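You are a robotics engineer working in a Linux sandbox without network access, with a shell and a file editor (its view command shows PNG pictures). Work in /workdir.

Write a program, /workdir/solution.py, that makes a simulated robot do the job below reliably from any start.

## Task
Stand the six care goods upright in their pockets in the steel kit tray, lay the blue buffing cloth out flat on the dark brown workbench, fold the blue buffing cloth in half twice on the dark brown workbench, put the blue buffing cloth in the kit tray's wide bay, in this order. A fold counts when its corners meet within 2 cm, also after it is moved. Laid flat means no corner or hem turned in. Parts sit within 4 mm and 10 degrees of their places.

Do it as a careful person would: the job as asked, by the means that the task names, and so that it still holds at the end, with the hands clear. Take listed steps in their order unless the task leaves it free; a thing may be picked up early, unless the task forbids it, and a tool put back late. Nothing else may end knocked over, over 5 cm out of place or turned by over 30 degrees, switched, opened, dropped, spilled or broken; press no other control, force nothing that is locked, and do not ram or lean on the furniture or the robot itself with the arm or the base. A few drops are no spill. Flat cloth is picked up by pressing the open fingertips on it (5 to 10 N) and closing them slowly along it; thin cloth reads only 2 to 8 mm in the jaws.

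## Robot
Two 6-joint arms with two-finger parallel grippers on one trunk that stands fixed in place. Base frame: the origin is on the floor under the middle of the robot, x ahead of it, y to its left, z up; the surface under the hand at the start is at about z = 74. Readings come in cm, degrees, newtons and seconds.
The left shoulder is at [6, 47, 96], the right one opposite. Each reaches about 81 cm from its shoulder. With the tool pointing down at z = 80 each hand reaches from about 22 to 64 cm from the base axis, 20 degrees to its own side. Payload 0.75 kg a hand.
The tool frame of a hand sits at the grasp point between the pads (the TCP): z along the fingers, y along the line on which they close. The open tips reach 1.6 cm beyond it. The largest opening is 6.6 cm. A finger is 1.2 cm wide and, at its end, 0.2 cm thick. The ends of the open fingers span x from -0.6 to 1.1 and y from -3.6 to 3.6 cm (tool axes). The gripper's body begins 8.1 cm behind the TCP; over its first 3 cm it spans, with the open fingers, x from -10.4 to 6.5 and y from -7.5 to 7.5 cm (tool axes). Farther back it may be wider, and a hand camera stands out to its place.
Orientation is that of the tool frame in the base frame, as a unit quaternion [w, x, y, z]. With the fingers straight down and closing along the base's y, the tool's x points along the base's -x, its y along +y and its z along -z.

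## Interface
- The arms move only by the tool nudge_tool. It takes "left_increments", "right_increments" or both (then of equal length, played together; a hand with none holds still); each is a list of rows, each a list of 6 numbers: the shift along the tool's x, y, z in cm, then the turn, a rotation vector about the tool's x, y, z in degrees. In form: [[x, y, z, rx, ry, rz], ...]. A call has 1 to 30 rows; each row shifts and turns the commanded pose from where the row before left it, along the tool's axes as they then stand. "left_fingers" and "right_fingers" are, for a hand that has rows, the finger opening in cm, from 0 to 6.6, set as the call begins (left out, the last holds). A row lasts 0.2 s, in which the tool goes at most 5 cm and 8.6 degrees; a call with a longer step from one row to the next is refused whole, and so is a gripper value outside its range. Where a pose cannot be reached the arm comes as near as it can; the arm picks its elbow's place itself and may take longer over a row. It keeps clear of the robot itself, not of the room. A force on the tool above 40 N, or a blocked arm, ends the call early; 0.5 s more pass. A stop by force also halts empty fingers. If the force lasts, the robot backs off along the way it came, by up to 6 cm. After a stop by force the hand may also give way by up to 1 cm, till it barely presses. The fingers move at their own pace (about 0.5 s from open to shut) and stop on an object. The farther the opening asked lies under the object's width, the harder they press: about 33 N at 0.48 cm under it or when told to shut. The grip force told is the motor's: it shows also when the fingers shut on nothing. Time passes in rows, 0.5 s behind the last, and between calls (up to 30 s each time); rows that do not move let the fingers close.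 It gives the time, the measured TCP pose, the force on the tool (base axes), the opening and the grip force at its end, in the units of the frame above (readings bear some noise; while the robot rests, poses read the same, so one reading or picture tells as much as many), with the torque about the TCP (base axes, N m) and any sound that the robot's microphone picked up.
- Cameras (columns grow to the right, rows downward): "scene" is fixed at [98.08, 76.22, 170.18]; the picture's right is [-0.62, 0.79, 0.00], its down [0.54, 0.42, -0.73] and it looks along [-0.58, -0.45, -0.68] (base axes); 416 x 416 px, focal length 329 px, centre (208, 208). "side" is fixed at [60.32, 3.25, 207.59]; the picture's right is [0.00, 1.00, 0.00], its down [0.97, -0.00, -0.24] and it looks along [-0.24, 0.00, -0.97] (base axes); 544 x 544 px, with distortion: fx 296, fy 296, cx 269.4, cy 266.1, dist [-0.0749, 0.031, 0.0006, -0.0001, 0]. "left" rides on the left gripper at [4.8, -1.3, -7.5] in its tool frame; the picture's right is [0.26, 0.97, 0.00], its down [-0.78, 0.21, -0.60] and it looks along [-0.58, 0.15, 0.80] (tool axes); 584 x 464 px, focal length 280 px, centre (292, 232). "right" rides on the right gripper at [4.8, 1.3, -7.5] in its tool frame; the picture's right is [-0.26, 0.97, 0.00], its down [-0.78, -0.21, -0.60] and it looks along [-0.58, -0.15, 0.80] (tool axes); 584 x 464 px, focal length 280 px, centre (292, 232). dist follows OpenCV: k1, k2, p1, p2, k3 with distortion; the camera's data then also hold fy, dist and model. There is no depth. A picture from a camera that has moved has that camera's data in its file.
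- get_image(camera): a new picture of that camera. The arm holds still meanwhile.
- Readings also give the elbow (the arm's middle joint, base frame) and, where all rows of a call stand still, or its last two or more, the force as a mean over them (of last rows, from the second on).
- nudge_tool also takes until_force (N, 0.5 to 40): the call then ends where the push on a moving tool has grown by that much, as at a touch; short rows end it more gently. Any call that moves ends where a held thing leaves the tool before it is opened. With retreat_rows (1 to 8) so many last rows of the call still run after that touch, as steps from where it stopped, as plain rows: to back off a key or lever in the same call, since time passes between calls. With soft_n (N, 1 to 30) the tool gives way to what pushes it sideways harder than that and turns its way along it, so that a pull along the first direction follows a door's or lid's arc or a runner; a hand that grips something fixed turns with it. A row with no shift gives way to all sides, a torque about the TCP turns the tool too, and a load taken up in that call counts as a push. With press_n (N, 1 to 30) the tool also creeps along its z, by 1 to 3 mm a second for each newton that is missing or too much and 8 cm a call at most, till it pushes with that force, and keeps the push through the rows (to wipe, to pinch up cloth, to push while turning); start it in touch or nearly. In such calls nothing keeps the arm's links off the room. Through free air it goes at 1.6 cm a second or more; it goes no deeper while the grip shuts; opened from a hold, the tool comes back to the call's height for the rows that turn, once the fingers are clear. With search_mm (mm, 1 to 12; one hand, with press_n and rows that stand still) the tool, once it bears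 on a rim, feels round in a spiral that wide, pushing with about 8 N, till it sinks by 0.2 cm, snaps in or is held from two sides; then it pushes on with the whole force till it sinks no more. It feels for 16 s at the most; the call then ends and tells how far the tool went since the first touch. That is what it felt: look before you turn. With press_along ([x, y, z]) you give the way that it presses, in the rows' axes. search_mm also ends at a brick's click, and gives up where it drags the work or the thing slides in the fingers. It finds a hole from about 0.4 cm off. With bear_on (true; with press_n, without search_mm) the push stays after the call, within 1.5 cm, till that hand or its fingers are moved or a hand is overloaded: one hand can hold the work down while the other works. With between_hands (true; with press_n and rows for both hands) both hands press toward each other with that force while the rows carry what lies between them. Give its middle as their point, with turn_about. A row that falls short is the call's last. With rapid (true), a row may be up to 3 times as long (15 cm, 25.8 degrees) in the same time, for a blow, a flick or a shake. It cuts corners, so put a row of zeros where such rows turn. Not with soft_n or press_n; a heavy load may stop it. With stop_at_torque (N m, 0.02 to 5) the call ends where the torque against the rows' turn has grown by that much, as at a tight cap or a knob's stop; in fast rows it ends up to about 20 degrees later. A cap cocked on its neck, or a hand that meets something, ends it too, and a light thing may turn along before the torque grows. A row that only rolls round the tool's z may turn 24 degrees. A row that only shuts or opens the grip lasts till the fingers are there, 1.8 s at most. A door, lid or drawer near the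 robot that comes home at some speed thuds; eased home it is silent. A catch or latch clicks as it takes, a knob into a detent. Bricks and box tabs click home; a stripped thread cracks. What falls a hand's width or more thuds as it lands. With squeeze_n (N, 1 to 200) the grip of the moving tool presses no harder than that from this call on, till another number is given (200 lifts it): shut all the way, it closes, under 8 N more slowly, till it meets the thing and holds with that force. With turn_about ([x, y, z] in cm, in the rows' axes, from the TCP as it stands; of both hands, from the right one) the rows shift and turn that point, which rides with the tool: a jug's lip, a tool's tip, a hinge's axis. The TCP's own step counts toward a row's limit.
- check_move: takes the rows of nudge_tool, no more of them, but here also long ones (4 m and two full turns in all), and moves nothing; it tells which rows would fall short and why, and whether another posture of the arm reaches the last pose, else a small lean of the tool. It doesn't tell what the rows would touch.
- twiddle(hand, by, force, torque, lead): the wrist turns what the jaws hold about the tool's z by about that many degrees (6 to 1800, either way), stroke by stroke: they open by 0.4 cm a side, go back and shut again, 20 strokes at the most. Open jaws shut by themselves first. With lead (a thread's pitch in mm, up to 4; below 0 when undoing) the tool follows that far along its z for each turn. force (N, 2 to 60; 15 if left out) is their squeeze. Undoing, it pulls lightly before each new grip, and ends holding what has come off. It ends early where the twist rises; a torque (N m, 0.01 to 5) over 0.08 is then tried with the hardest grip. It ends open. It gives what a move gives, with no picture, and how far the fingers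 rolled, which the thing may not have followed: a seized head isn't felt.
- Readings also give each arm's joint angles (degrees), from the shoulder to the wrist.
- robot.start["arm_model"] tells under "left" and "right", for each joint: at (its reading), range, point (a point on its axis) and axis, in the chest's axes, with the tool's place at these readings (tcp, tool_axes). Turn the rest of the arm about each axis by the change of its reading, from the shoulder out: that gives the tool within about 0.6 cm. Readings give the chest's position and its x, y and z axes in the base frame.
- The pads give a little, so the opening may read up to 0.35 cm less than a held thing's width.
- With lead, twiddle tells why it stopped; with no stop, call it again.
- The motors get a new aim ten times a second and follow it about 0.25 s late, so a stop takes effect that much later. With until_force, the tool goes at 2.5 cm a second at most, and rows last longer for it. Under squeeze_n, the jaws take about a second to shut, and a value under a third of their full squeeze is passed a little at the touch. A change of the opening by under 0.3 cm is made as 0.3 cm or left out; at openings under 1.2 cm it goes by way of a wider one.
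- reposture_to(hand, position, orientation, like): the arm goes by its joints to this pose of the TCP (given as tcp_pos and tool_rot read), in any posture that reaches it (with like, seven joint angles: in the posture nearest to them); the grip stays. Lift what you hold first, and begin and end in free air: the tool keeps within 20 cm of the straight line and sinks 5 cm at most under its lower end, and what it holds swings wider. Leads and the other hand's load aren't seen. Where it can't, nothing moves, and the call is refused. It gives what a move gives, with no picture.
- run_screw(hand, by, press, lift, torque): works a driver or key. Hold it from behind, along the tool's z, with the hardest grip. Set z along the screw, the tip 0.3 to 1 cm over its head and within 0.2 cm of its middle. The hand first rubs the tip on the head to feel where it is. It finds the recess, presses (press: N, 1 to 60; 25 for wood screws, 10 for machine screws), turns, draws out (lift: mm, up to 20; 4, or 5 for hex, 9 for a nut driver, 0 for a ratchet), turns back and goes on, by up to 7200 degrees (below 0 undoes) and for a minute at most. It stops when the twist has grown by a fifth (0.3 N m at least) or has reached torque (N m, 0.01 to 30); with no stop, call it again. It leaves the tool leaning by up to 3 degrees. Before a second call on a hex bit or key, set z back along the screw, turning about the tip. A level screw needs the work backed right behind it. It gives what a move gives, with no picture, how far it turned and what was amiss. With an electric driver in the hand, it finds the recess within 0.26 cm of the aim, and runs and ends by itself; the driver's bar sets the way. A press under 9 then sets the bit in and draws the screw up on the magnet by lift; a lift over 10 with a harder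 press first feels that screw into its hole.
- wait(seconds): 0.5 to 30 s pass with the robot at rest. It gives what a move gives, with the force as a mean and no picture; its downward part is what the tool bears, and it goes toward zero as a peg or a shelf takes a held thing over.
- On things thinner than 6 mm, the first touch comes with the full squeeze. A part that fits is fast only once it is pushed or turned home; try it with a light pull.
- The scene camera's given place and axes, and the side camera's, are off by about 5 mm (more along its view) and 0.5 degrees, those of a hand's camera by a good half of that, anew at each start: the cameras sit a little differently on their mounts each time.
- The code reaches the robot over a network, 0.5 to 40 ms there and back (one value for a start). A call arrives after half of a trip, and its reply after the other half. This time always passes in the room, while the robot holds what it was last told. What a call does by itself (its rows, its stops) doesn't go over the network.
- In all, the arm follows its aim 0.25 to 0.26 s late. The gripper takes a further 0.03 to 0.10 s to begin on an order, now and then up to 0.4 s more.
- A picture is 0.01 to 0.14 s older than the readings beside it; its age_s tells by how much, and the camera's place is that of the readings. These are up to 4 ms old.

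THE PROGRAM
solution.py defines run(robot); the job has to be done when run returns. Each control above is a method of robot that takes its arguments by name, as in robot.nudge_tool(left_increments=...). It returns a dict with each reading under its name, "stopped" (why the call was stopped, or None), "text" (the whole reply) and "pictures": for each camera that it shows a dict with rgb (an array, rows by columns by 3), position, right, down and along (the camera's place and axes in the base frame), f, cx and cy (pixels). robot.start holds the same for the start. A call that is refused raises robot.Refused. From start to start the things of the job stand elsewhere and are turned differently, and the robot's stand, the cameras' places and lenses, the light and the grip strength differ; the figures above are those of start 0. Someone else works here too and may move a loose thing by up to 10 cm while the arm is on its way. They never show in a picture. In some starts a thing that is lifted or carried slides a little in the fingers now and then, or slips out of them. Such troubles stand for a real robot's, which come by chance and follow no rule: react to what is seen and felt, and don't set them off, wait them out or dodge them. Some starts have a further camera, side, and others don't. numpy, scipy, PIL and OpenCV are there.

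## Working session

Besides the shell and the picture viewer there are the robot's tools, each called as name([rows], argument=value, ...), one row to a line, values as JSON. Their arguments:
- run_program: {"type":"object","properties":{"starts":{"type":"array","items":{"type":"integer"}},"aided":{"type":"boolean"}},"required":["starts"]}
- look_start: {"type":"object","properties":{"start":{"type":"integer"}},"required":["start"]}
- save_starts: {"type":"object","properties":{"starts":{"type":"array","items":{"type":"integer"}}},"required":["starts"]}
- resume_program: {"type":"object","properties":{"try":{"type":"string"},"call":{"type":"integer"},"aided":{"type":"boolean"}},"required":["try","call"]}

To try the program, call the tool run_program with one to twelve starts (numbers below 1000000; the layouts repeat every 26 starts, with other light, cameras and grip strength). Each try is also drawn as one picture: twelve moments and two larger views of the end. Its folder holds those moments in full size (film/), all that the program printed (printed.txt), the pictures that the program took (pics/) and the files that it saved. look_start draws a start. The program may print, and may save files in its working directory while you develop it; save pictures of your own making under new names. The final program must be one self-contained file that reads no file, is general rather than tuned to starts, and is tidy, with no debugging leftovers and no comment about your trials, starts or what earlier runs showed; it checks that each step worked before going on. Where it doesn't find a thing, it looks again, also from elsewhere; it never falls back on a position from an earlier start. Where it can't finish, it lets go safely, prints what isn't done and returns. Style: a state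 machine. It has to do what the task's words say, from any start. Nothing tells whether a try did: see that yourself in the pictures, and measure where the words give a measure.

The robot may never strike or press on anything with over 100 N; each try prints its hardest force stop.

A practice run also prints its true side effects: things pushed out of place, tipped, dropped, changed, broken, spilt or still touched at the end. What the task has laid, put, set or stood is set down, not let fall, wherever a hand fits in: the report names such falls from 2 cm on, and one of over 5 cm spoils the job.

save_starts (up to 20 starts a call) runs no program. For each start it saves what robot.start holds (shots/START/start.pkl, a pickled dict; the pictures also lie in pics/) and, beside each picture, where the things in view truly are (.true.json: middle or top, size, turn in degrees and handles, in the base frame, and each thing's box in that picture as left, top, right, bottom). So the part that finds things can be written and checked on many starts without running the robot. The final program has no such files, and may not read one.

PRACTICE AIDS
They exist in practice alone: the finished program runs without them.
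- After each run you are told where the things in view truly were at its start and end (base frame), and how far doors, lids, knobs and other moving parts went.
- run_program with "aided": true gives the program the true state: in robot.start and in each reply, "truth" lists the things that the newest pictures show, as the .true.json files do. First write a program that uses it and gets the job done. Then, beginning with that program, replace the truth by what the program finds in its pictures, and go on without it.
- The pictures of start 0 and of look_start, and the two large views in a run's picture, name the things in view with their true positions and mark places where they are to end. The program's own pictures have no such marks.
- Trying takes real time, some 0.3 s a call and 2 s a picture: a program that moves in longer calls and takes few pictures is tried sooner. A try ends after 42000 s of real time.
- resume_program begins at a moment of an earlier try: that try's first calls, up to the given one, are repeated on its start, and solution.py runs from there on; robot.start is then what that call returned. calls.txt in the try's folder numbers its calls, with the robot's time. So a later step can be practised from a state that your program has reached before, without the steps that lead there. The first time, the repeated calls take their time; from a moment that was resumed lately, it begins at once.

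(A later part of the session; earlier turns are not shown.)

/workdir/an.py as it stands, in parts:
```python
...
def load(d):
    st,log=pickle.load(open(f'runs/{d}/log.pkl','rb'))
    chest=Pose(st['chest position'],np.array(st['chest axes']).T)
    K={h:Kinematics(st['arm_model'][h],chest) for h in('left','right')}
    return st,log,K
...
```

```bash
cd /workdir && cat src/j_job.py
```

```text
# ---------------------------------------------------------------- the job

# x, y, z, heading of the camera, lean
SURVEY_POSES = ((42, 20, 106, -25, 20), (40, 50, 106, 10, 20), (40, 8, 108, -90, 10), (34, 8, 108, -150, -15))
MORE_SURVEY_POSES = ((50, 35, 104, 0, 10), (36, 50, 106, -90, 0), (40, 20, 106, 90, 0), (36, 30, 106, 180, -10))
RIGHT_POSES = ((40, -12, 104, 45, 0), (36, -25, 102, -40, -10), (40, -14, 102, 140, 0), (44, -4, 100, 30, 30),
               (34, -18, 106, -110, 0))


class Machine:
    """A state machine. Each state is a method that returns the next one; after trouble, `recover` names it."""

    def __init__(self):
        self.attempts = collections.Counter()

    def run(self, state):
        while state:
            try:
                state = state()
            except Trouble as trouble:
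                state = self.recover(state, trouble)

    def attempt(self, what, limit):
        """Count a try at something; false once it has been tried too often."""
        self.attempts[what] += 1
        return self.attempts[what] <= limit


class Job(Machine):
    """Gets to know the bench and the arms, and stands the goods in their pockets."""

    def __init__(self, robot):
        super().__init__()
        self.body = Body(robot)
        self.left, self.right = self.body.arms
        self.calibration = self.world = self.grain = self.blank = None
        self.transfer = self.held = None

    def visit(self, arm, poses):
        """Look from those of the poses, all high above the bench, that are in reach."""
        views = []
        for x, y, z, yaw, lean in poses:
            q = arm.joints_for(Pose([x, y, z], pointing_down(yaw, lean)), np.zeros(6))
            if q is not None:
                self.body.travel(arm, q, fingers=OPEN)
                views.append(self.body.look(arm))
        return views

    # getting to know the bench and the arms

    def wake(self):
        for arm in self.body.arms:
            self.body.synchronise(arm)
        return self.find_tray

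    def guess_tray(self):
        """The tray's rough place by the fixed cameras, or by the left hand's if they do not show it well."""
        for arm in self.body.arms:
            self.body.park(arm)
        guesses = [search_tray(self.body.picture(camera)) for camera in self.body.fixed_cameras]
        if max(score for score, _ in guesses) < 0.3 or not self.attempt("tray by the fixed cameras", 2):
            self.attempts["tray by the fixed cameras"] = 0
            guesses = [search_tray(view) for view in self.visit(self.left, MORE_SURVEY_POSES)]
        return max(guesses, key=lambda guess: guess[0])[1]

    def find_tray(self):
        for arm in self.body.arms:
            arm.errors[:] = 0
        self.calibration = Calibration(self.body.arms, self.guess_tray())
        return self.calibrate_left

    def calibrate_left(self):
        """Learn the left arm's faults from how it sees the tray from several sides."""
        arm, calibration = self.left, self.calibration
        self.blank = self.body.look(arm)
        views, options, good = [self.blank], calibration.viewpoints(arm, self.blank), 0
        while good < 5:
            if not options or len(views) > good + 3:
                raise Trouble("the tray is not where it was seen")
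            q, _ = options.pop(int(np.argmax([calibration.gain(arm, *option) for option in options])))
            self.body.travel(arm, q, fingers=OPEN)
            views.append(self.body.look(arm))
            align_view(views[-1], calibration.tray)
            share, information = fit_view(views[-1], calibration.tray)
            good += share > 0.7 and calibration.add(arm, views[-1], information)
        arm.mount = fit_mount(arm, views)
        self.world = World(calibration.tray)
        return self.survey

    def calibrate_right(self):
        """Learn the right arm's faults from the bench's mottle, as the left hand's camera charted it."""
        arm = self.right
        self.body.park(self.left)
        views, good = self.visit(arm, RIGHT_POSES), 0
        for view in views:
            view.pose = arm.camera_at(view.q)[0]
            matches, information = fit_to_bench(view, self.grain)
            good += matches >= 12 and self.calibration.add(arm, view, information, of_tray=False)
        if good < 3:
            raise Trouble("the right hand's camera does not know the bench again")
        arm.mount = fit_mount(arm, views)
        self.body.park(arm)
        return self.choose

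    def locate_tray(self):
        """Look at the whole tray with the empty left hand, and find it anew if it has been moved. Returns the view."""
        arm, world = self.left, self.world
        self.body.park(self.right)
        for tries in range(4):
            places = list(itertools.islice(arm.viewpoints(world.tray.apply([STRIP / 2, 0, FOAM]), (28, 33, 38), 87), 8))
            if not places:
                break
            self.body.travel(arm, places[tries * 3 % len(places)], fingers=OPEN)
            view = self.body.look(arm)
            world.tray_touched()
            if world.track_tray(view):
                return view
            world.move_tray(search_tray(view, world.tray.p[:2] - 34, world.tray.p[:2] + 34)[1])
            world.tray_touched(3)
            if world.track_tray(view):
                return view
            world.move_tray(self.guess_tray())
        raise Trouble("the tray is not found")

    # the goods

    def seated(self, view, pocket):
        """The good that a view shows standing in a pocket, or None."""
        world, view = self.world, copy.copy(view)
        thing = world.in_pocket(pocket)
        seat, distance = thing.pose, norm(thing.middle - view.pose.p)
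        for other in world.things:
            if other.pocket not in (None, pocket) and norm(other.middle - view.pose.p) < distance:
                view.hide(other.points, 2)
        if view.shows(view.project(thing.points[thing.points[:, 2] > FOAM])).mean() < 0.5:
            return None
        thing.fit(view, np.eye(3), (0.2, 0.2, 0.4, 2, 2, 2), 0.5)
        miss = seat.twist_to(thing.pose)
        P('  seated', pocket, '%.2f %.2f' % (thing.score, thing.sharpness), miss)
        least = 0.3 if any(other.pocket == pocket and other.checked for other in world.things) else 0.62
        return thing if thing.score > least and norm(miss[:2]) < 0.7 and miss[2] < 0.6 and norm(miss[3:5]) < 9 else None

    def identify(self, views):
        """Work out from the views which goods stand in their pockets and where the others are."""
        world = self.world
        world.things = [world.in_pocket(pocket, True) for pocket in range(len(POCKETS))
                        if any(self.seated(view, pocket) for view in views)]
        for name, kind in KINDS.items():
            placed = [thing for thing in world.things if thing.kind is kind]
            lacking, loose = sum(pocket[0] == name for pocket in POCKETS) - len(placed), []
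            for upright in (True, False):
                if sum(thing.score > 0.8 for thing in loose) < lacking:
                    for level, view in itertools.product((BENCH, FLOOR, FOAM), views):
                        loose += spot(view, kind, lambda p: world.on_bench(p) and world.level_at(p) == level, level, upright)
                    loose = distinct([thing for thing in loose if thing.score > 0.6
                                      and all(norm(thing.middle - other.middle) > 3 for other in placed)], views)
            world.things += loose[:lacking]

    def survey(self):
        """Find the tray and all the goods, in their pockets or not."""
        views = [self.locate_tray()] + self.visit(self.left, SURVEY_POSES)
        if self.grain is None:
            grains = [bench_grain(view) for view in views]
            self.grain = sum(grain for grain, _ in grains) / np.maximum(sum(bare for _, bare in grains), 1)
        self.identify(views)
        if len(self.world.things) < len(POCKETS):
            views += self.visit(self.left, MORE_SURVEY_POSES)
            self.identify(views)
        self.world.chart(views)
        for t in self.world.things: P(t.kind.name, t.pocket, round(t.score, 2), t.middle, round(heading(t.pose.R[:, 0])), t.upright)
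        return self.choose if self.right.mount is not self.right.given_mount else self.calibrate_right

    def choose(self):
        loose = [thing for thing in self.world.things if thing.pocket is None and self.attempts[thing.kind.name] < 14]
        self.transfer = plan_next(self.world, self.body.arms, loose)
        if self.transfer is None:
            done = sum(thing.pocket is not None for thing in self.world.things) == len(POCKETS)
            return None if done or not self.attempt("look for more goods", 2) else self.survey
        self.attempts[self.transfer.thing.kind.name] += 1
        t = self.transfer; P('PLAN', t.thing.kind.name, t.arm.side, 'lean', t.lean, 'askew', t.askew, 'width', t.width, 'pocket', t.pocket, t.thing.middle, '->', t.target.p, 'cost %.1f' % t.cost)
        return self.approach

    def approach(self):
        """Bring the open hand near the thing and look at it closely."""
        transfer, body = self.transfer, self.body
        arm, thing = transfer.arm, transfer.thing
        body.park(body.other(arm))
        body.rise(arm)
        body.travel(arm, transfer.viewpoint(self.blank), 85, transfer.wide)
        view, before = body.look(arm), thing.pose
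        others = spot(view, thing.kind, lambda p: norm(p - thing.middle) < 4, thing.points[:, 2].min(), thing.upright)
        thing.refit(view)
        P('  close look %.2f' % thing.score, before.twist_to(thing.pose), [round(o.score, 2) for o in others])
        if others and others[0].score > max(thing.score + 0.03, 0.7):
            thing.pose = others[0].pose
            return self.choose
        if thing.score < 0.55:
            raise Trouble("the %s is not where it was seen" % thing.kind.name)
        if any(arm.joints_for(tool, transfer.joints) is None for tool in transfer.way_in()):
            return self.choose
        return self.grip

    def grip(self):
        """Lower the fingers round the thing, shut them and lift it a little."""
        transfer, body = self.transfer, self.body
        arm, thing = transfer.arm, transfer.thing
        high, standoff, tool = transfer.way_in()
        body.travel(arm, arm.joints_for(high, transfer.joints), 85)
        body.move(arm, [standoff], 2.0)
        body.settle([arm], 0.4)
        view = body.look(arm)
        P('  standoff %.2f %.2f' % (view.shows(view.project(thing.points)).mean(), thing.agreement(view)))
        if view.shows(view.project(thing.points)).mean() > 0.5 and thing.agreement(view) < 0.35:
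            raise Trouble("the %s is not under the hand" % thing.kind.name)
        body.move(arm, [tool], 1.0)
        before = thing.pose
        thing.fit(body.look(arm), np.eye(3), (1, 1, 0.2, 0.3, 0.3, 5 * bool(thing.kind.symmetry) + 0.1), 0.6)
        P('  at grasp %.2f %.2f' % (thing.score, thing.sharpness), before.twist_to(thing.pose), 'tool miss', arm.tool.twist_to(thing.pose @ transfer.approach))
        if thing.score < 0.45:
            raise Trouble("the %s is not between the fingers" % thing.kind.name)
        tool = thing.pose @ transfer.approach
        if norm(arm.tool.p - tool.p) > 0.3 and arm.joints_for(tool) is not None:
            body.move(arm, [tool], 0.6, free=False)
            body.settle([arm], 0.3)
        body.fingers([arm], 0.0, squeeze_n=thing.kind.squeeze)
        P('  gripped', arm.opening, arm.grip, arm.tool.twist_to(tool))
        if not transfer.width - 0.6 < arm.opening < transfer.width + 0.5 + abs(transfer.askew) / 20:
            raise Trouble("the fingers did not close on the %s" % thing.kind.name)
        if transfer.askew:
            thing.pose = resting(thing.kind, about_z(transfer.askew) @ thing.pose.R, thing.middle[:2]).pose
            return self.release
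        self.held = transfer.grasp.inverse()
        body.move(arm, [arm.tool_at(arm.goal).shifted(3.0 * UP)], 1.0, free=False)
        self.look_at_held()
        return self.carry

    def holds(self):
        return self.held is not None and self.transfer.arm.opening > self.transfer.width - 0.7

    def look_at_held(self):
        """Measure how the thing sits in the fingers; returns the view."""
        arm, kind = self.transfer.arm, self.transfer.thing.kind
        if not self.holds():
            raise Trouble("the %s has left the fingers" % kind.name)
        view, tool = self.body.look(arm), arm.tool
        thing = Thing(kind, tool @ self.held).refit_held(view, tool)
        before = self.held
        if thing.score > 0.45:
            self.held = tool.inverse() @ thing.pose
        LOG[-1]['held'] = (kind.name, thing.pose.p, thing.pose.R)
        P('  held %.2f %.2f' % (thing.score, thing.sharpness), before.twist_to(self.held), arm.opening)
        view.hide(thing.points, 5)
        return view

    def carry(self):
        transfer = self.transfer
        arm = transfer.arm
        end = (transfer.target @ self.held.inverse()).shifted((3.6 if transfer.pocket is not None else 2.0) * UP)
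        joints = arm.line(transfer.path(self.world, arm.tool_at(arm.goal), end, self.held), 2.2)
        if joints is None:
            high = arm.joints_for(end.shifted(6 * UP), np.zeros(6))
            if high is None:
                raise Trouble("the %s hand cannot carry the %s there" % (arm.side, transfer.thing.kind.name))
            self.body.rise(arm, 90)
            self.body.travel(arm, high, 90)
            self.body.move(arm, [end], 2.0)
        else:
            self.body.follow({arm: joints})
        return self.set_down if transfer.pocket is None else self.seat

    def set_down(self):
        """Stand the held thing on the bench."""
        transfer, body = self.transfer, self.body
        arm, kind = transfer.arm, transfer.thing.kind
        self.look_at_held()
        tool = transfer.target @ self.held.inverse()
        body.move(arm, [tool.shifted(1.0 * UP)], 1.2)
        body.settle([arm], 0.3)
        body.move(arm, [tool.shifted(-0.35 * UP)], 0.4, free=False)
        transfer.thing.pose = resting(kind, transfer.target.R, (arm.tool @ self.held).apply(kind.middle)[:2]).pose
        P('  set down', (arm.tool @ self.held).p, arm.force)
        return self.release

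    def seat(self):
        """Line the held thing up over its pocket by sight and ease it in, a corner first."""
        transfer, body, world = self.transfer, self.body, self.world
        arm, place = transfer.arm, world.tray.inverse() @ transfer.target
        tool_for = lambda pose: seat @ pose @ self.held.inverse()
        straight = lambda height: tool_for(Pose(height * UP, np.eye(3)))
        height = lambda: seat.local((arm.tool @ self.held).p)[2]
        seat = transfer.target
        for tries in range(5):
            world.tray_touched(1.0 if tries else 0.5)
            sighting = world.track_tray(self.look_at_held())
            for rise in (7, 12):
                if (not sighting or sighting[1] > 0.12) and arm.joints_for(straight(rise)) is not None:
                    body.move(arm, [straight(rise)], 2.0)
                    sighting = world.track_tray(self.look_at_held()) or sighting
            if not sighting:
                raise Trouble("the tray is not where it was seen")
            seat, transfer.target = sighting[0] @ place, world.tray @ place
            entries = transfer.entries(world, self.held)
            if not entries:
                break
            above, *inward = entries[tries // 2 % len(entries)]
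            body.move(arm, [tool_for(above.shifted(0.8 * UP))], 1.6)
            body.move(arm, [tool_for(above)], 0.5)
            sighting = world.track_tray(self.look_at_held()) or sighting
            seat = sighting[0] @ place
            P('  ABOVE', len(entries), turn_of(above.R), (seat.inverse() @ arm.tool @ self.held).twist_to(above), 'doubt %.2f' % sighting[1])
            body.move(arm, [tool_for(inward[0])], 0.3, free=False)
            P('  DIP', (seat.inverse() @ arm.tool @ self.held).twist_to(inward[0]), arm.force)
            body.move(arm, [tool_for(pose) for pose in inward[1:]], 0.35, free=False)
            self.look_at_held()
            P('  UPRIGHT', (seat.inverse() @ arm.tool @ self.held).twist_to(inward[-1]), arm.force)
            if height() < 1.55 and (arm.tool @ self.held).R[2, 2] > 0.985:
                lowest = max(0.05, FOAM + 0.1 - straight(0).apply(finger_points(1, 0))[:, 2].min())
                body.move(arm, [straight(0.7), straight(min(lowest, 0.7))], 0.4, free=False)
                P('  HOME %.2f' % lowest, (seat.inverse() @ arm.tool @ self.held).p, arm.force)
                if height() < lowest + 0.6:
                    transfer.thing.pose, transfer.thing.pocket = transfer.target, transfer.pocket
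                    return self.release
            body.move(arm, [arm.tool_at(arm.goal).shifted(2.4 * UP)], 0.6, free=False)
        raise Trouble("the %s does not go into its pocket" % transfer.thing.kind.name)

    def release(self):
        """Let go and back off; what was put in a pocket is checked."""
        transfer, body = self.transfer, self.body
        arm = transfer.arm
        body.fingers([arm], transfer.wide if transfer.pocket is None else transfer.loose)
        self.held = None
        body.move(arm, [transfer.standoff(arm.tool_at(arm.goal))], 1.2, free=False)
        body.rise(arm)
        if transfer.pocket is not None:
            body.fingers([arm], OPEN)
            close = body.look(arm)
            views = (close, self.locate_tray())
            P('  TRUE', [(t['centre'], t['yaw'], t['tilt']) for t in true(transfer.thing.kind.name)], self.world.tray.p)
            if not any(self.seated(view, transfer.pocket) for view in views):
                raise Trouble("the %s does not sit in its pocket" % transfer.thing.kind.name)
            transfer.thing.checked = True
        return self.choose

    def put_aside(self):
        """Stand the held thing somewhere on the bench, to be taken anew."""
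        transfer = copy.copy(self.transfer)
        arm = transfer.arm
        foot = (arm.tool @ self.held).apply(transfer.thing.kind.points)[:, 2].min()
        self.body.move(arm, [arm.tool_at(arm.goal).shifted(max(RIM + 0.4 - foot, 0) * UP)], 0.8, free=False)
        self.look_at_held()
        transfer.thing.pose, transfer.joints = arm.tool @ self.held, arm.goal
        transfer.grasp = transfer.approach = self.held.inverse()
        transfer = plan_standing(self.world, [transfer], self.left.shoulder[:2])
        if transfer is None:
            raise Trouble("there is no place to stand the %s" % self.transfer.thing.kind.name)
        self.transfer = transfer
        return self.carry

    # when a step fails

    def recover(self, state, trouble):
        P('TROUBLE', state.__name__, trouble)
        if not self.attempt("trouble", 14):
            return None
        if self.holds():
            return self.put_aside
        return self.back_off

    def back_off(self):
        """Open the hands, lift them clear and look at everything anew."""
        self.held = None
        for arm in self.body.arms:
            if arm.tool.p[2] < 90 and self.transfer and arm is self.transfer.arm:
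                self.body.fingers([arm], max(arm.opening, self.transfer.loose))
            self.body.rise(arm)
        return self.survey if self.world else self.find_tray

    def finish(self):
        P('DONE', [t.pocket for t in self.world.things])
        for arm in self.body.arms:
            self.body.rise(arm)
            self.body.park(arm)
```

```bash
cd /workdir && ls runs/175_start29 | head -50; cat ss.py; cat cl.sh; N=10 K=0.62 python3 ss.py 175_
```

```text
calls.txt
ck_110.pkz
ck_152.pkz
ck_188.pkz
ck_209.pkz
ck_232.pkz
ck_267.pkz
ck_289.pkz
ck_324.pkz
ck_360.pkz
ck_396.pkz
ck_40.pkz
ck_433.pkz
ck_468.pkz
ck_486.pkz
ck_64.pkz
ck_85.pkz
film.png
log.pkl
out.txt
printed.txt
sheet_0064.jpg
sheet_0085.jpg
sheet_0110.jpg
sheet_0152.jpg
sheet_0188.jpg
sheet_0209.jpg
sheet_0232.jpg
sheet_0267.jpg
sheet_0289.jpg
sheet_0324.jpg
sheet_0360.jpg
sheet_0396.jpg
sheet_0433.jpg
sheet_0468.jpg
sheet_0486.jpg
solution.py
import sys,glob,cv2,numpy as np,os
rows=[]; n=int(os.environ.get('N',9)); k=float(os.environ.get('K',0.7))
for r in sys.argv[1:]:
  for d in sorted(glob.glob('runs/%s*'%r)):
    ims=[]
    for f in sorted(glob.glob(d+'/sheet_*.jpg')):
        im=cv2.resize(cv2.imread(f),None,fx=k,fy=k,interpolation=cv2.INTER_AREA); cv2.putText(im,d.split('/')[1].replace('start','')+'@'+str(int(f[-8:-4])),(2,12),0,0.4,(0,255,255),1); ims.append(im)
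    ims=ims[int(os.environ.get('A',0)):]
    while ims: part=ims[:n]; ims=ims[n:]; rows.append(np.hstack(part+[part[0]*0]*(n-len(part))))
cv2.imwrite('v/a.jpg',np.vstack(rows),[cv2.IMWRITE_JPEG_QUALITY,88])
#!/bin/bash
# cl.sh RUN [pattern] [width]: cloth log
for d in runs/$1_start*; do echo "== $d"; sed -n '/KEPT chart_bench\|REVIVED/,$p' $d/out.txt | grep -E "${2:-TRUE decide|shape|VERDICT|GATE|TROUBLE|STOPPED|PULL|FINAL|END|real}" | sed 's/array//g; s/  */ /g; s/\[\[.*\]\] gaps/gaps/; s/TRUE decide //' | cut -c1-${3:-110}; done
```

View /workdir/v/a.jpg

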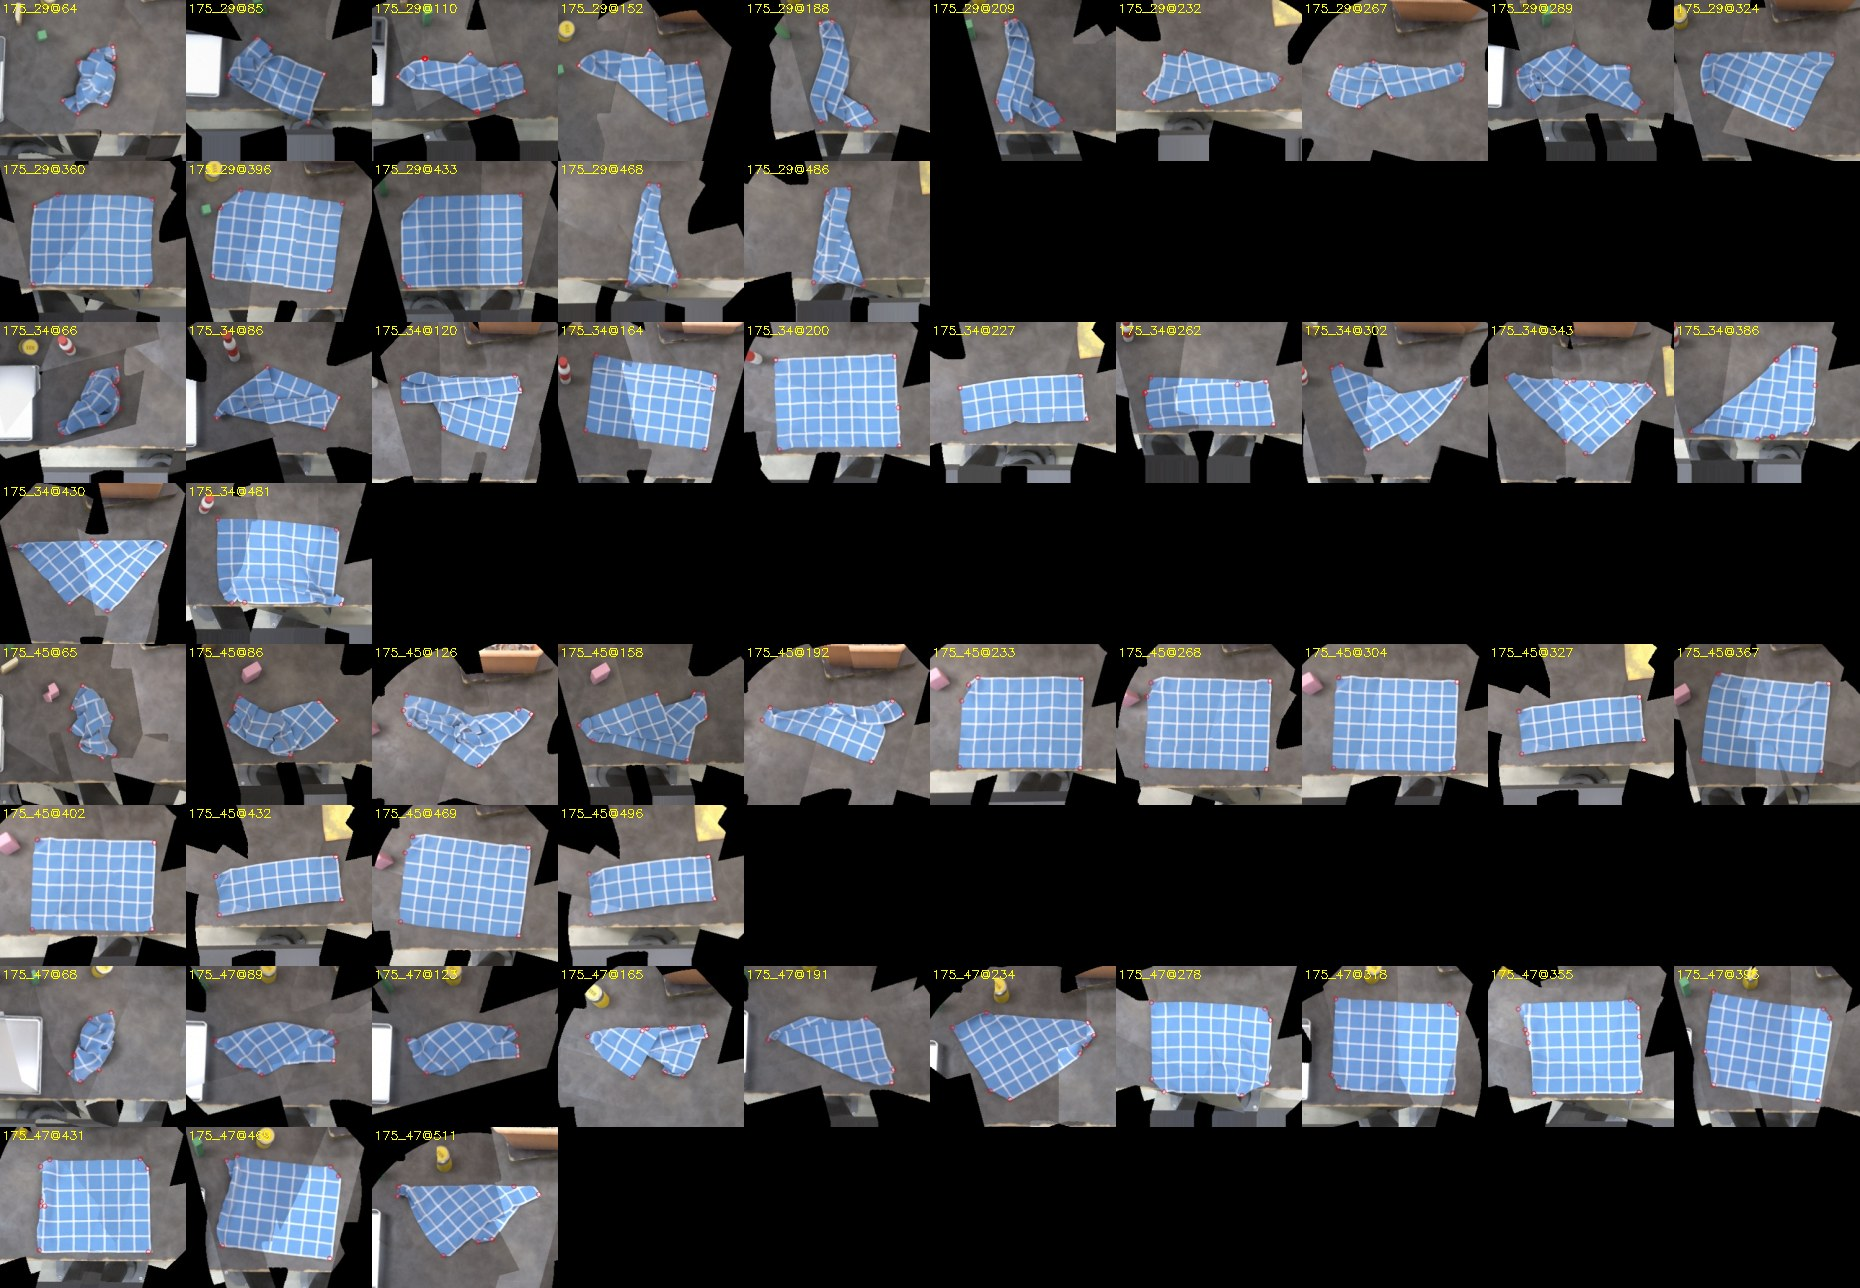

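```bash
cd /workdir && python3 -c "
import pickle
d=pickle.load(open('runs/175_start29/log.pkl','rb'))
L=[e for e in d['log'] if e['n']<=396][-1]
print([t for t in L['truth'] if 'blue' in t['name']])
"; cat exp/s1.py; cat runs/175_start29/printed.txt | head -20
```

```text
[{'name': 'blue buffing cloth', 'centre': [45.4, 2.7, 74.2], 'corners': [[61.3, 14.9, 74.1], [33.6, 23.2, 74.1], [29.0, -14.5, 74.1], [57.0, -18.8, 74.2]], 'top_z': 75.4, 'own_corners': [[33.6, 23.2, 74.1], [56.7, 15.9, 74.1], [57.0, -18.8, 74.2], [29.0, -14.5, 74.1]], 'lies_open': 0.96}]
def cs():
    for cam in JOBS[0].body.fixed_cameras:
        SPY[0].get_image(camera=cam)
        if true('blue'): break
    return np.array(true('blue')[0]['own_corners'])
def lab(s):
    body,hands,sheet=s.body,s.hands,s.sheet; c0=cs(); mid=c0.mean(0)
    mine=[sheet.corner(a,b)[0] for a in(1,-1) for b in(1,-1)]
    for k,(cmd,hold) in V['T'].items():
        c=min(mine,key=lambda p:norm(p-c0[k])); arm=s.left if c[1]>0 else s.right
        inward=unit(unit(flat(c0[(k+1)%4]-c0[k]))+unit(flat(c0[k-1]-c0[k])))
        body.park(body.other(arm))
        pinch=min([Pinch(s.world,arm,c+V.get('deep',4.3)*inward,heading(inward)+f) for f in(90,-90)],key=lambda p:p.cost)
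        pinch=pinch.shifted(hands.sight(sheet,pinch,c,6.0))
        hands.press(pinch,SPREAD,7); shut=pinch.nudged(inward*SPREAD/2)
        with contextlib.suppress(Slip): hands.slide([shut],cmd,7)
        with contextlib.suppress(Slip): body.follow({arm:[shut.pressing(4)]+arm.line([shut.tool.shifted(5*UP)],1.5,seed=shut.joints)},None,free=False)
        P('K',k,cmd,hold,'opening',arm.opening,'grip',arm.grip)
        if hold: body.wait(hold)
        P('  held',(cs()[k]-c0[k]).round(1),(cs()[k]-c0[k])@inward) if hold else None
        body.move(arm,[shut.tool.shifted(0.6*UP)],1.5,free=False)
        body.set_fingers([arm],SPREAD)
        q=pinch.lookout_joints
        hands.look_from(arm,q); LOG[-1]['tag']='set'; d=cs()[k]-c0[k]; P('  free in %.1f z %.1f'%(d@inward,d[2]))
        hands.set_down_on(shut,1.5); hands.slide([shut.nudged(-inward*2.3)],5.5,4)
        hands.look_from(arm,q); LOG[-1]['tag']='set'; d=cs()[k]-c0[k]; P('  ironed in %.1f z %.1f'%(d@inward,d[2]))
ClothJob.fold_once=lab
```

```bash
cd /workdir && for s in 29 47 45; do echo == $s; sed -n '/KEPT chart_bench/,$p' runs/175_start$s/out.txt | grep -E "TRUE decide|PULL| plan|pinched|TROUBLE" | sed 's/array//g; s/  */ /g; s/TRUE decide //; s/gaps.*//; s/lay .*//' | cut -c1-170 | head -48; done
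```

```text
== 29
[64 142s] open 0.21 top 79.8 [[42.5, 3.3, 0.2], [51.2, 3.1, 0.1], [43.6, 2.1, 2.5], [34.2, 20.3, 1.3]] 
[64 142s] PULL [([33.89, 19.51, 74. ])] left [34. 14.] 90 1 spin -9 cost 0.2
[70 153s] pinched left 0.39 [ 0.18 -0.14]
[85 183s] open 0.39 top 77.6 [[34.2, 6.8, 0.1], [26.6, 15.7, 0.1], [42.2, 23.9, 1.0], [32.1, 35.8, 1.1]] 
[85 183s] TROUBLE cramped [32.91 21.66 74. ]
[85 183s] PULL [([34.2, 6.8, 74. ])] left [35.5 14. ] 84 1 spin 153 cost 1.5
[91 192s] pinched left 0.0 [ 0.13 -0.16]
[95 198s] pinched left 0.26 [ 0.13 -0.13]
[110 234s] open 0.38 top 76.8 [[36.7, 36.2, 0.1], [44.0, 12.7, 0.4], [30.6, -3.5, 0.1], [31.7, 2.1, 1.2]] 
[110 234s] plan [36.57 35.77] [40.59 -2.41] [(([36.82, 31.77]), 6, 0.0), (([38.59, 0.34]), 6, 0.0)] 
[116 243s] pinched left 0.26 [0.32 0.01]
[122 255s] pinched right 0.0 [-0.04 -0.12]
[128 262s] pinched right 0.26 [ 0.02 -0.1 ]
[152 308s] open 0.48 top 76.5 [[56.0, 19.9, 0.1], [60.8, -3.4, 1.0], [40.0, -21.8, 0.2], [47.8, -18.1, 0.1]] 
[152 308s] plan [56.6 19.8] [ 40.8 -22. ] [(([55.35, 16.05]), -21, 3.0), (([ 42.05, -18.25]), -21, 0.0)] 
[159 318s] pinched left 0.23 [0.04 0.1 ]
[166 329s] pinched right 0.21 [-0.04 -0.2 ]
[174 339s] TROUBLE spread stopped in row 1 (right hand): the held thing left the tool; the commanded pose is now the measured one
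[188 377s] open 0.3 top 78.4 [[53.2, 15.1, 0.8], [43.8, 12.5, 0.1], [26.2, -2.0, 0.1], [26.9, 13.9, 1.9]] 
[188 377s] PULL [([26.6, -2.2, 74. ])] right [ 34. -20.5] 90 -1 spin 16 cost 0.2
[195 394s] pinched right 0.0 [0.07 0.12]
[200 400s] pinched right 0.05 [0.01 0.07]
[200 400s] TROUBLE pull the right hand does not get hold of the cloth
[209 417s] open 0.3 top 78.2 [[53.2, 15.1, 0.8], [43.8, 12.5, 0.1], [26.5, -2.1, 0.1], [26.3, 14.4, 2.1]] 
[209 417s] PULL [([27. , -2.6, 74. ])] right [ 34. -20.5] 90 -1 spin 17 cost 0.2
[216 435s] pinched right 0.0 [0.08 0.09]
[220 440s] pinched right 0.18 [-0. -0.13]
[232 466s] open 0.4 top 76.6 [[28.9, 2.3, 0.6], [33.6, -3.9, 0.5], [33.2, -41.9, 0.1], [25.6, -17.8, 0.1]] 
[232 466s] plan [28.6 1.8] [ 33.4 -42.2] [(([29.1, -2.2]), 6, 0.0), (([ 33.15, -38.2 ]), 6, 0.0)] 
[238 476s] pinched right 0.31 [ 0.17 -0.01]
[244 488s] pinched left 0.21 [-0.04 0.1 ]
[267 525s] open 0.35 top 77.3 [[46.3, 14.1, 0.1], [52.1, 3.6, 0.1], [55.7, -27.6, 0.1], [44.6, -4.0, 0.1]] 
[267 525s] PULL [([55.39, 12.21, 74. ])] left [35.5 14. ] 84 1 spin 49 cost 0.6
[274 542s] pinched left 0.21 [-0.04 0.17]
[289 575s] open 0.41 top 77.1 [[29.8, 29.9, 0.1], [38.9, 23.1, 0.1], [28.3, -4.4, 0.1], [33.6, 3.7, 0.1]] 
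[289 575s] plan [38.4 35.8] [28.4 -4.8] [(([37.65, 32.05]), -14, 0.0), (([29.15, -0.8 ]), -14, 0.0)] 
[295 584s] pinched left 0.31 [0.12 0.02]
[301 596s] pinched right 0.26 [ 0.1 -0.03]
[324 638s] open 0.63 top 77.0 [[42.6, 15.5, 0.8], [42.3, 9.5, 0.2], [55.3, -25.3, 0.1], [32.3, -13.5, 0.1]] 
[324 638s] plan [43.1 15.9] [ 31.6 -12.45] [(([44.1 , 13.15]), -22, 0.0), (([ 34.35, -10.95]), -22, 0.0)] 
[330 647s] pinched left 0.29 [ 0.09 -0.08]
[336 657s] pinched right 0.23 [0.16 0.02]
[360 702s] open 0.95 top 75.7 [[24.2, 16.8, 0.1], [47.7, 14.1, 0.1], [51.2, -22.2, 0.1], [24.4, -20.6, 0.1]] 
[360 702s] plan [49.8 15.97] [ 51.75 -22. ] [(([49.05, 12.47]), 3, 0.0), (([ 50.75, -18.5 ]), 3, 0.0)] 
[367 713s] pinched left 0.18 [ 0.04 -0.01]
[373 723s] pinched right 0.26 [0.13 0.13]
[396 769s] open 0.96 top 75.4 [[33.0, 24.0, 0.1], [56.1, 16.7, 0.1], [56.4, -18.0, 0.2], [28.4, -13.7, 0.1]] 
[396 769s] plan [33.16 24.16] [ 28.6 -13.55] [(([33.66, 20.66]), -7, 0.0), (([ 29.85, -10.3 ]), -7, 0.0)] 
== 47
[68 154s] open 0.18 top 80.4 [[41.9, 9.3, 0.2], [51.4, 9.7, 0.1], [43.9, 8.9, 2.1], [31.6, 23.5, 0.1]] 
[68 154s] PULL [([28.6 , 19.44, 74. ])] left [40. 8.] 84 1 spin -87 cost 1.3
[74 164s] pinched left 0.31 [ 0.2 -0.11]
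[89 198s] open 0.37 top 77.4 [[37.2, -7.7, 0.1], [46.0, -6.3, 0.4], [36.0, 20.7, 0.1], [43.5, 25.4, 0.1]] 
[89 198s] plan [42.4 31. ] [43.8 -8.4] [(([42.4, 27. ]), 2, 0.0), (([43.8, -4.4]), 2, 0.0)] 
[99 210s] pinched left 0.36 [ 0.12 -0.07]
[109 224s] pinched right 0.11 [0.05 0.01]
[113 229s] pinched right 0.06 [0.14 0.13]
[113 229s] TROUBLE spread the right hand does not get hold of the cloth
[123 244s] open 0.36 top 77.2 [[39.4, -7.4, 0.1], [48.6, -4.9, 0.4], [34.7, 21.1, 0.1], [42.2, 23.1, 0.2]] 
[123 244s] plan [44. 28.6] [40. -7.6] [(([44. , 24.6]), -6, 0.0), (([40.75, -3.85]), -6, 0.0)] 
[129 252s] pinched left 0.42 [ 0.06 -0.09]
[139 266s] pinched right 0.0 [-0.11 -0.24]
[144 272s] pinched right 0.25 [0.03 0.03]
[165 308s] open 0.37 top 76.8 [[52.8, -20.7, 0.5], [41.8, -5.8, 1.8], [39.8, 3.8, 0.5], [51.0, 12.1, 0.2]] 
[165 308s] PULL [([39.8 , 3.08, 74. ])] left [40. 8.] 84 1 spin -89 cost 1.3
[176 329s] pinched left 0.22 [ 0.12 -0.14]
[191 365s] open 0.45 top 77.1 [[31.1, -12.7, 0.1], [44.3, -4.4, 0.4], [39.9, 27.3, 0.3], [45.5, 4.8, 0.1]] 
[191 365s] plan [41.8 26.4] [ 26.8 -13.2] [(([41.05, 22.15]), -21, 0.0), (([27.8, -9.2]), 2, 0.0)] 
[199 375s] pinched left 0.25 [ 0.13 -0.11]
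[206 386s] pinched right 0.0 [-0.07 -0.17]
[211 392s] pinched right 0.22 [0.22 0.27]
[234 436s] open 0.68 top 76.7 [[51.3, -12.5, 0.1], [44.3, -2.3, 0.9], [54.0, 29.1, 1.2], [34.4, 11.8, 0.1]] 
[234 436s] plan [33.88 17.08] [ 51.6 -16.4] [(([36.13, 14.08]), 28, 0.0), (([ 51.6, -12.4]), 5, 3.0)] 
[241 446s] pinched right 0.06 [ 0.32 -0.1 ]
[249 454s] pinched right 0.42 [ 0.03 -0.04]
[258 467s] pinched left 0.22 [-0.19 0.04]
[278 505s] open 0.91 top 76.2 [[27.3, -25.8, 0.1], [47.0, -28.1, 0.4], [50.6, 8.2, 0.9], [23.7, 5.6, 0.1]] 
[278 505s] plan [50.4 7.58] [ 48.5 -28.9] [(([49.15, 4.08]), -3, 14.0), (([ 47. , -26.15]), -3, 0.0)] 
[285 516s] pinched right 0.28 [0.03 0.08]
[295 531s] pinched left 0.22 [-0.04 -0.08]
[318 578s] open 0.99 top 75.3 [[26.7, -12.4, 0.1], [53.8, -11.2, 0.1], [57.7, 25.5, 0.1], [30.3, 25.4, 0.1]] 
[318 578s] plan [28.68 24.48] [ 26.72 -12.52] [(([30.18, 21.48]), -3, 0.0), (([28.22, -9.27]), -3, 0.0)] 
[328 589s] pinched left 0.25 [-0.16 -0.01]
[335 599s] pinched right 0.28 [0.03 0.08]
[355 636s] open 0.9 top 76.2 [[25.2, -30.8, 0.1], [52.8, -28.4, 0.1], [52.2, 8.9, 0.1], [26.5, 0.5, 0.1]] 
[355 636s] plan [51.7 8.4] [ 54.6 -27.83] [(([50.7, 4.4]), -18, 14.0), (([ 52.85, -25.58]), 5, 10.0)] 
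[365 648s] pinched right 0.28 [ 0.02 -0.04]
[373 661s] pinched left 0.25 [-0.15 -0.02]
[395 706s] open 0.96 top 75.9 [[26.2, -8.5, 0.2], [52.8, -9.3, 0.2], [61.2, 25.8, 0.9], [34.1, 23.7, 0.1]] 
[395 706s] plan [31.29 25.49] [26.25 -8.45] [(([32.29, 22.24]), -8, 0.0), (([27.75, -5.45]), -8, 0.0)] 
[403 718s] pinched left 0.22 [-0.07 0.04]
[409 728s] pinched right 0.25 [0.14 0.17]
[431 767s] open 0.87 top 77.3 [[25.7, -28.5, 0.2], [53.0, -25.3, 0.1], [49.7, 6.8, 0.1], [27.7, 4.7, 0.1]] 
[431 767s] plan [52.8 6.6] [ 55.13 -25.67] [(([51.55, 3.1 ]), -18, 19.0), (([ 53.13, -23.17]), 4, 10.0)] 
[441 778s] pinched right 0.28 [ 0.24 -0.05]
[448 790s] pinched left 0.28 [-0.08 0.09]
[469 835s] open 0.91 top 77.2 [[26.8, -8.0, 0.5], [53.5, -8.0, 0.1], [58.5, 26.0, 0.8], [33.6, 28.1, 0.1]] 
== 45
[65 141s] open 0.19 top 80.0 [[46.7, 6.8, 0.1], [55.0, 12.9, 0.1], [49.9, 7.2, 2.9], [30.8, 6.8, 0.2]] 
[65 141s] PULL [([40.99, 17.39, 74. ])] left [37. 9.5] 90 1 spin -10 cost 2.7
[73 158s] pinched left 0.32 [0.13 0. ]
[86 187s] open 0.37 top 79.2 [[37.2, -5.0, 0.2], [32.0, 15.2, 0.2], [45.7, 26.6, 0.1], [28.9, 8.7, 2.5]] 
[86 187s] plan [36. 30.6] [38. -4.8] [(([36.5 , 26.85]), 3, 0.0), (([37.75, -0.8 ]), 3, 0.0)] 
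[92 196s] pinched left 0.3 [ 0.16 -0.04]
[99 209s] pinched right 0.0 [ 0.04 -0.01]
[103 214s] pinched right 0.27 [ 0. -0.06]
[126 253s] open 0.42 top 78.8 [[56.7, -28.8, 0.9], [39.1, -10.6, 1.6], [63.1, 12.1, 0.1], [50.5, -12.8, 2.3]] 
[126 253s] PULL [([63.8 , 12.38, 74. ])] left [37. 9.5] 90 1 spin 51 cost 3.1
[137 271s] pinched left 0.0 [-0.04 0.08]
[145 280s] pinched left 0.27 [ 0.16 -0.19]
[158 309s] open 0.48 top 77.7 [[41.7, -6.1, 0.1], [24.6, -5.1, 0.9], [36.7, 30.1, 0.1], [46.4, 4.4, 0.6]] 
[158 309s] plan [36.8 29.8] [ 42.8 -11.4] [(([37.3, 25.8]), 8, 0.0), (([42.3 , -7.65]), 8, 0.0)] 
[164 318s] pinched left 0.27 [ 0.18 -0.1 ]
[170 329s] pinched right 0.22 [-0.08 -0.06]
[192 367s] open 0.43 top 76.9 [[54.3, -30.5, 0.1], [39.1, -20.8, 1.1], [53.1, 14.5, 0.2], [46.2, -6.8, 0.1]] 
[192 367s] plan [53.96 14.56] [ 40.47 -20.67] [(([53.46, 10.81]), -21, 8.0), (([ 43.22, -18.17]), -21, 0.0)] 
[198 374s] pinched right 0.27 [ 0.11 -0.01]
[208 388s] pinched left 0.27 [ 0.24 -0.2 ]
[233 428s] open 0.96 top 75.6 [[53.0, -22.3, 0.7], [24.0, -21.1, 1.1], [24.8, 17.8, 0.4], [50.3, 13.9, 1.3]] 
[233 428s] plan [51.95 15. ] [ 53.92 -21.48] [(([50.7 , 11.75]), 3, 0.0), (([ 52.92, -17.98]), 3, 0.0)] 
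[239 438s] pinched right 0.27 [-0.01 -0.08]
[246 450s] pinched left 0.22 [ 0.2 -0.01]
[268 488s] open 0.98 top 75.3 [[57.6, -21.8, 0.6], [28.5, -20.1, 1.1], [30.3, 18.8, 0.6], [57.1, 16.1, 1.3]] 
[268 488s] plan [31.05 19. ] [ 29.74 -19.8 ] [(([32.05, 15.5 ]), -2, 0.0), (([ 30.99, -16.55]), -2, 0.0)] 
[276 498s] pinched right 0.27 [ 0.2 -0.12]
[283 508s] pinched left 0.27 [ 0.22 -0.13]
[304 546s] open 0.99 top 75.4 [[53.8, -23.0, 0.5], [25.1, -21.5, 0.3], [26.0, 17.7, 0.2], [54.3, 14.6, 1.4]] 
[310 556s] pinched right 0.27 [-0.15 -0.09]
[317 572s] pinched left 0.27 [ 0.06 -0.23]
[327 597s] open 0.51 top 75.6 [[45.5, -44.2, 0.7], [44.9, -43.7, 0.1], [41.1, -4.6, 0.1], [40.7, -6.3, 1.6]] 
[327 597s] plan [41.72 -4.6 ] [ 46.49 -43.51] [(([39.22, -7.6 ]), -38, 20.0), (([ 45.24, -40.01]), 7, 0.0)] 
[335 607s] pinched right 0.76 [0.12 0.04]
[343 621s] pinched left 0.27 [-0.06 0.03]
[367 669s] open 0.96 top 75.3 [[55.9, -24.8, 0.8], [27.2, -21.4, 0.7], [31.7, 17.3, 0.2], [59.1, 11.0, 1.3]] 
[367 669s] plan [32.04 17. ] [ 28.4 -21.53] [(([32.79, 13.25]), -5, 0.0), (([ 29.65, -18.03]), -5, 0.0)] 
[374 680s] pinched left 0.24 [ 0.08 -0.16]
[382 690s] pinched right 0.3 [0.07 0.15]
[402 728s] open 0.98 top 75.4 [[53.6, -23.0, 0.5], [25.0, -21.9, 0.9], [25.6, 17.3, 0.2], [53.8, 13.9, 1.4]] 
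[412 744s] pinched right 0.27 [0.06 0.06]
[422 758s] pinched left 0.22 [ 0.05 -0.12]
[432 783s] open 0.5 top 75.6 [[45.5, -44.1, 0.7], [45.2, -43.8, 0.1], [39.9, -4.5, 0.1], [39.7, -6.8, 1.5]] 
[432 783s] plan [40.25 -4.45] [ 46.52 -43.28] [(([38.25, -7.7 ]), -36, 19.0), (([ 45.02, -40.03]), 9, 0.0)] 
[441 794s] pinched right 0.24 [0.13 0.07]
[448 806s] pinched left 0.27 [ 0.06 -0.01]
[469 844s] open 0.98 top 75.4 [[56.3, -23.8, 0.6], [27.7, -19.9, 1.0], [32.6, 18.7, 0.2], [59.3, 13.6, 1.4]] 
[476 859s] pinched right 0.27 [-0.03 0.06]
```

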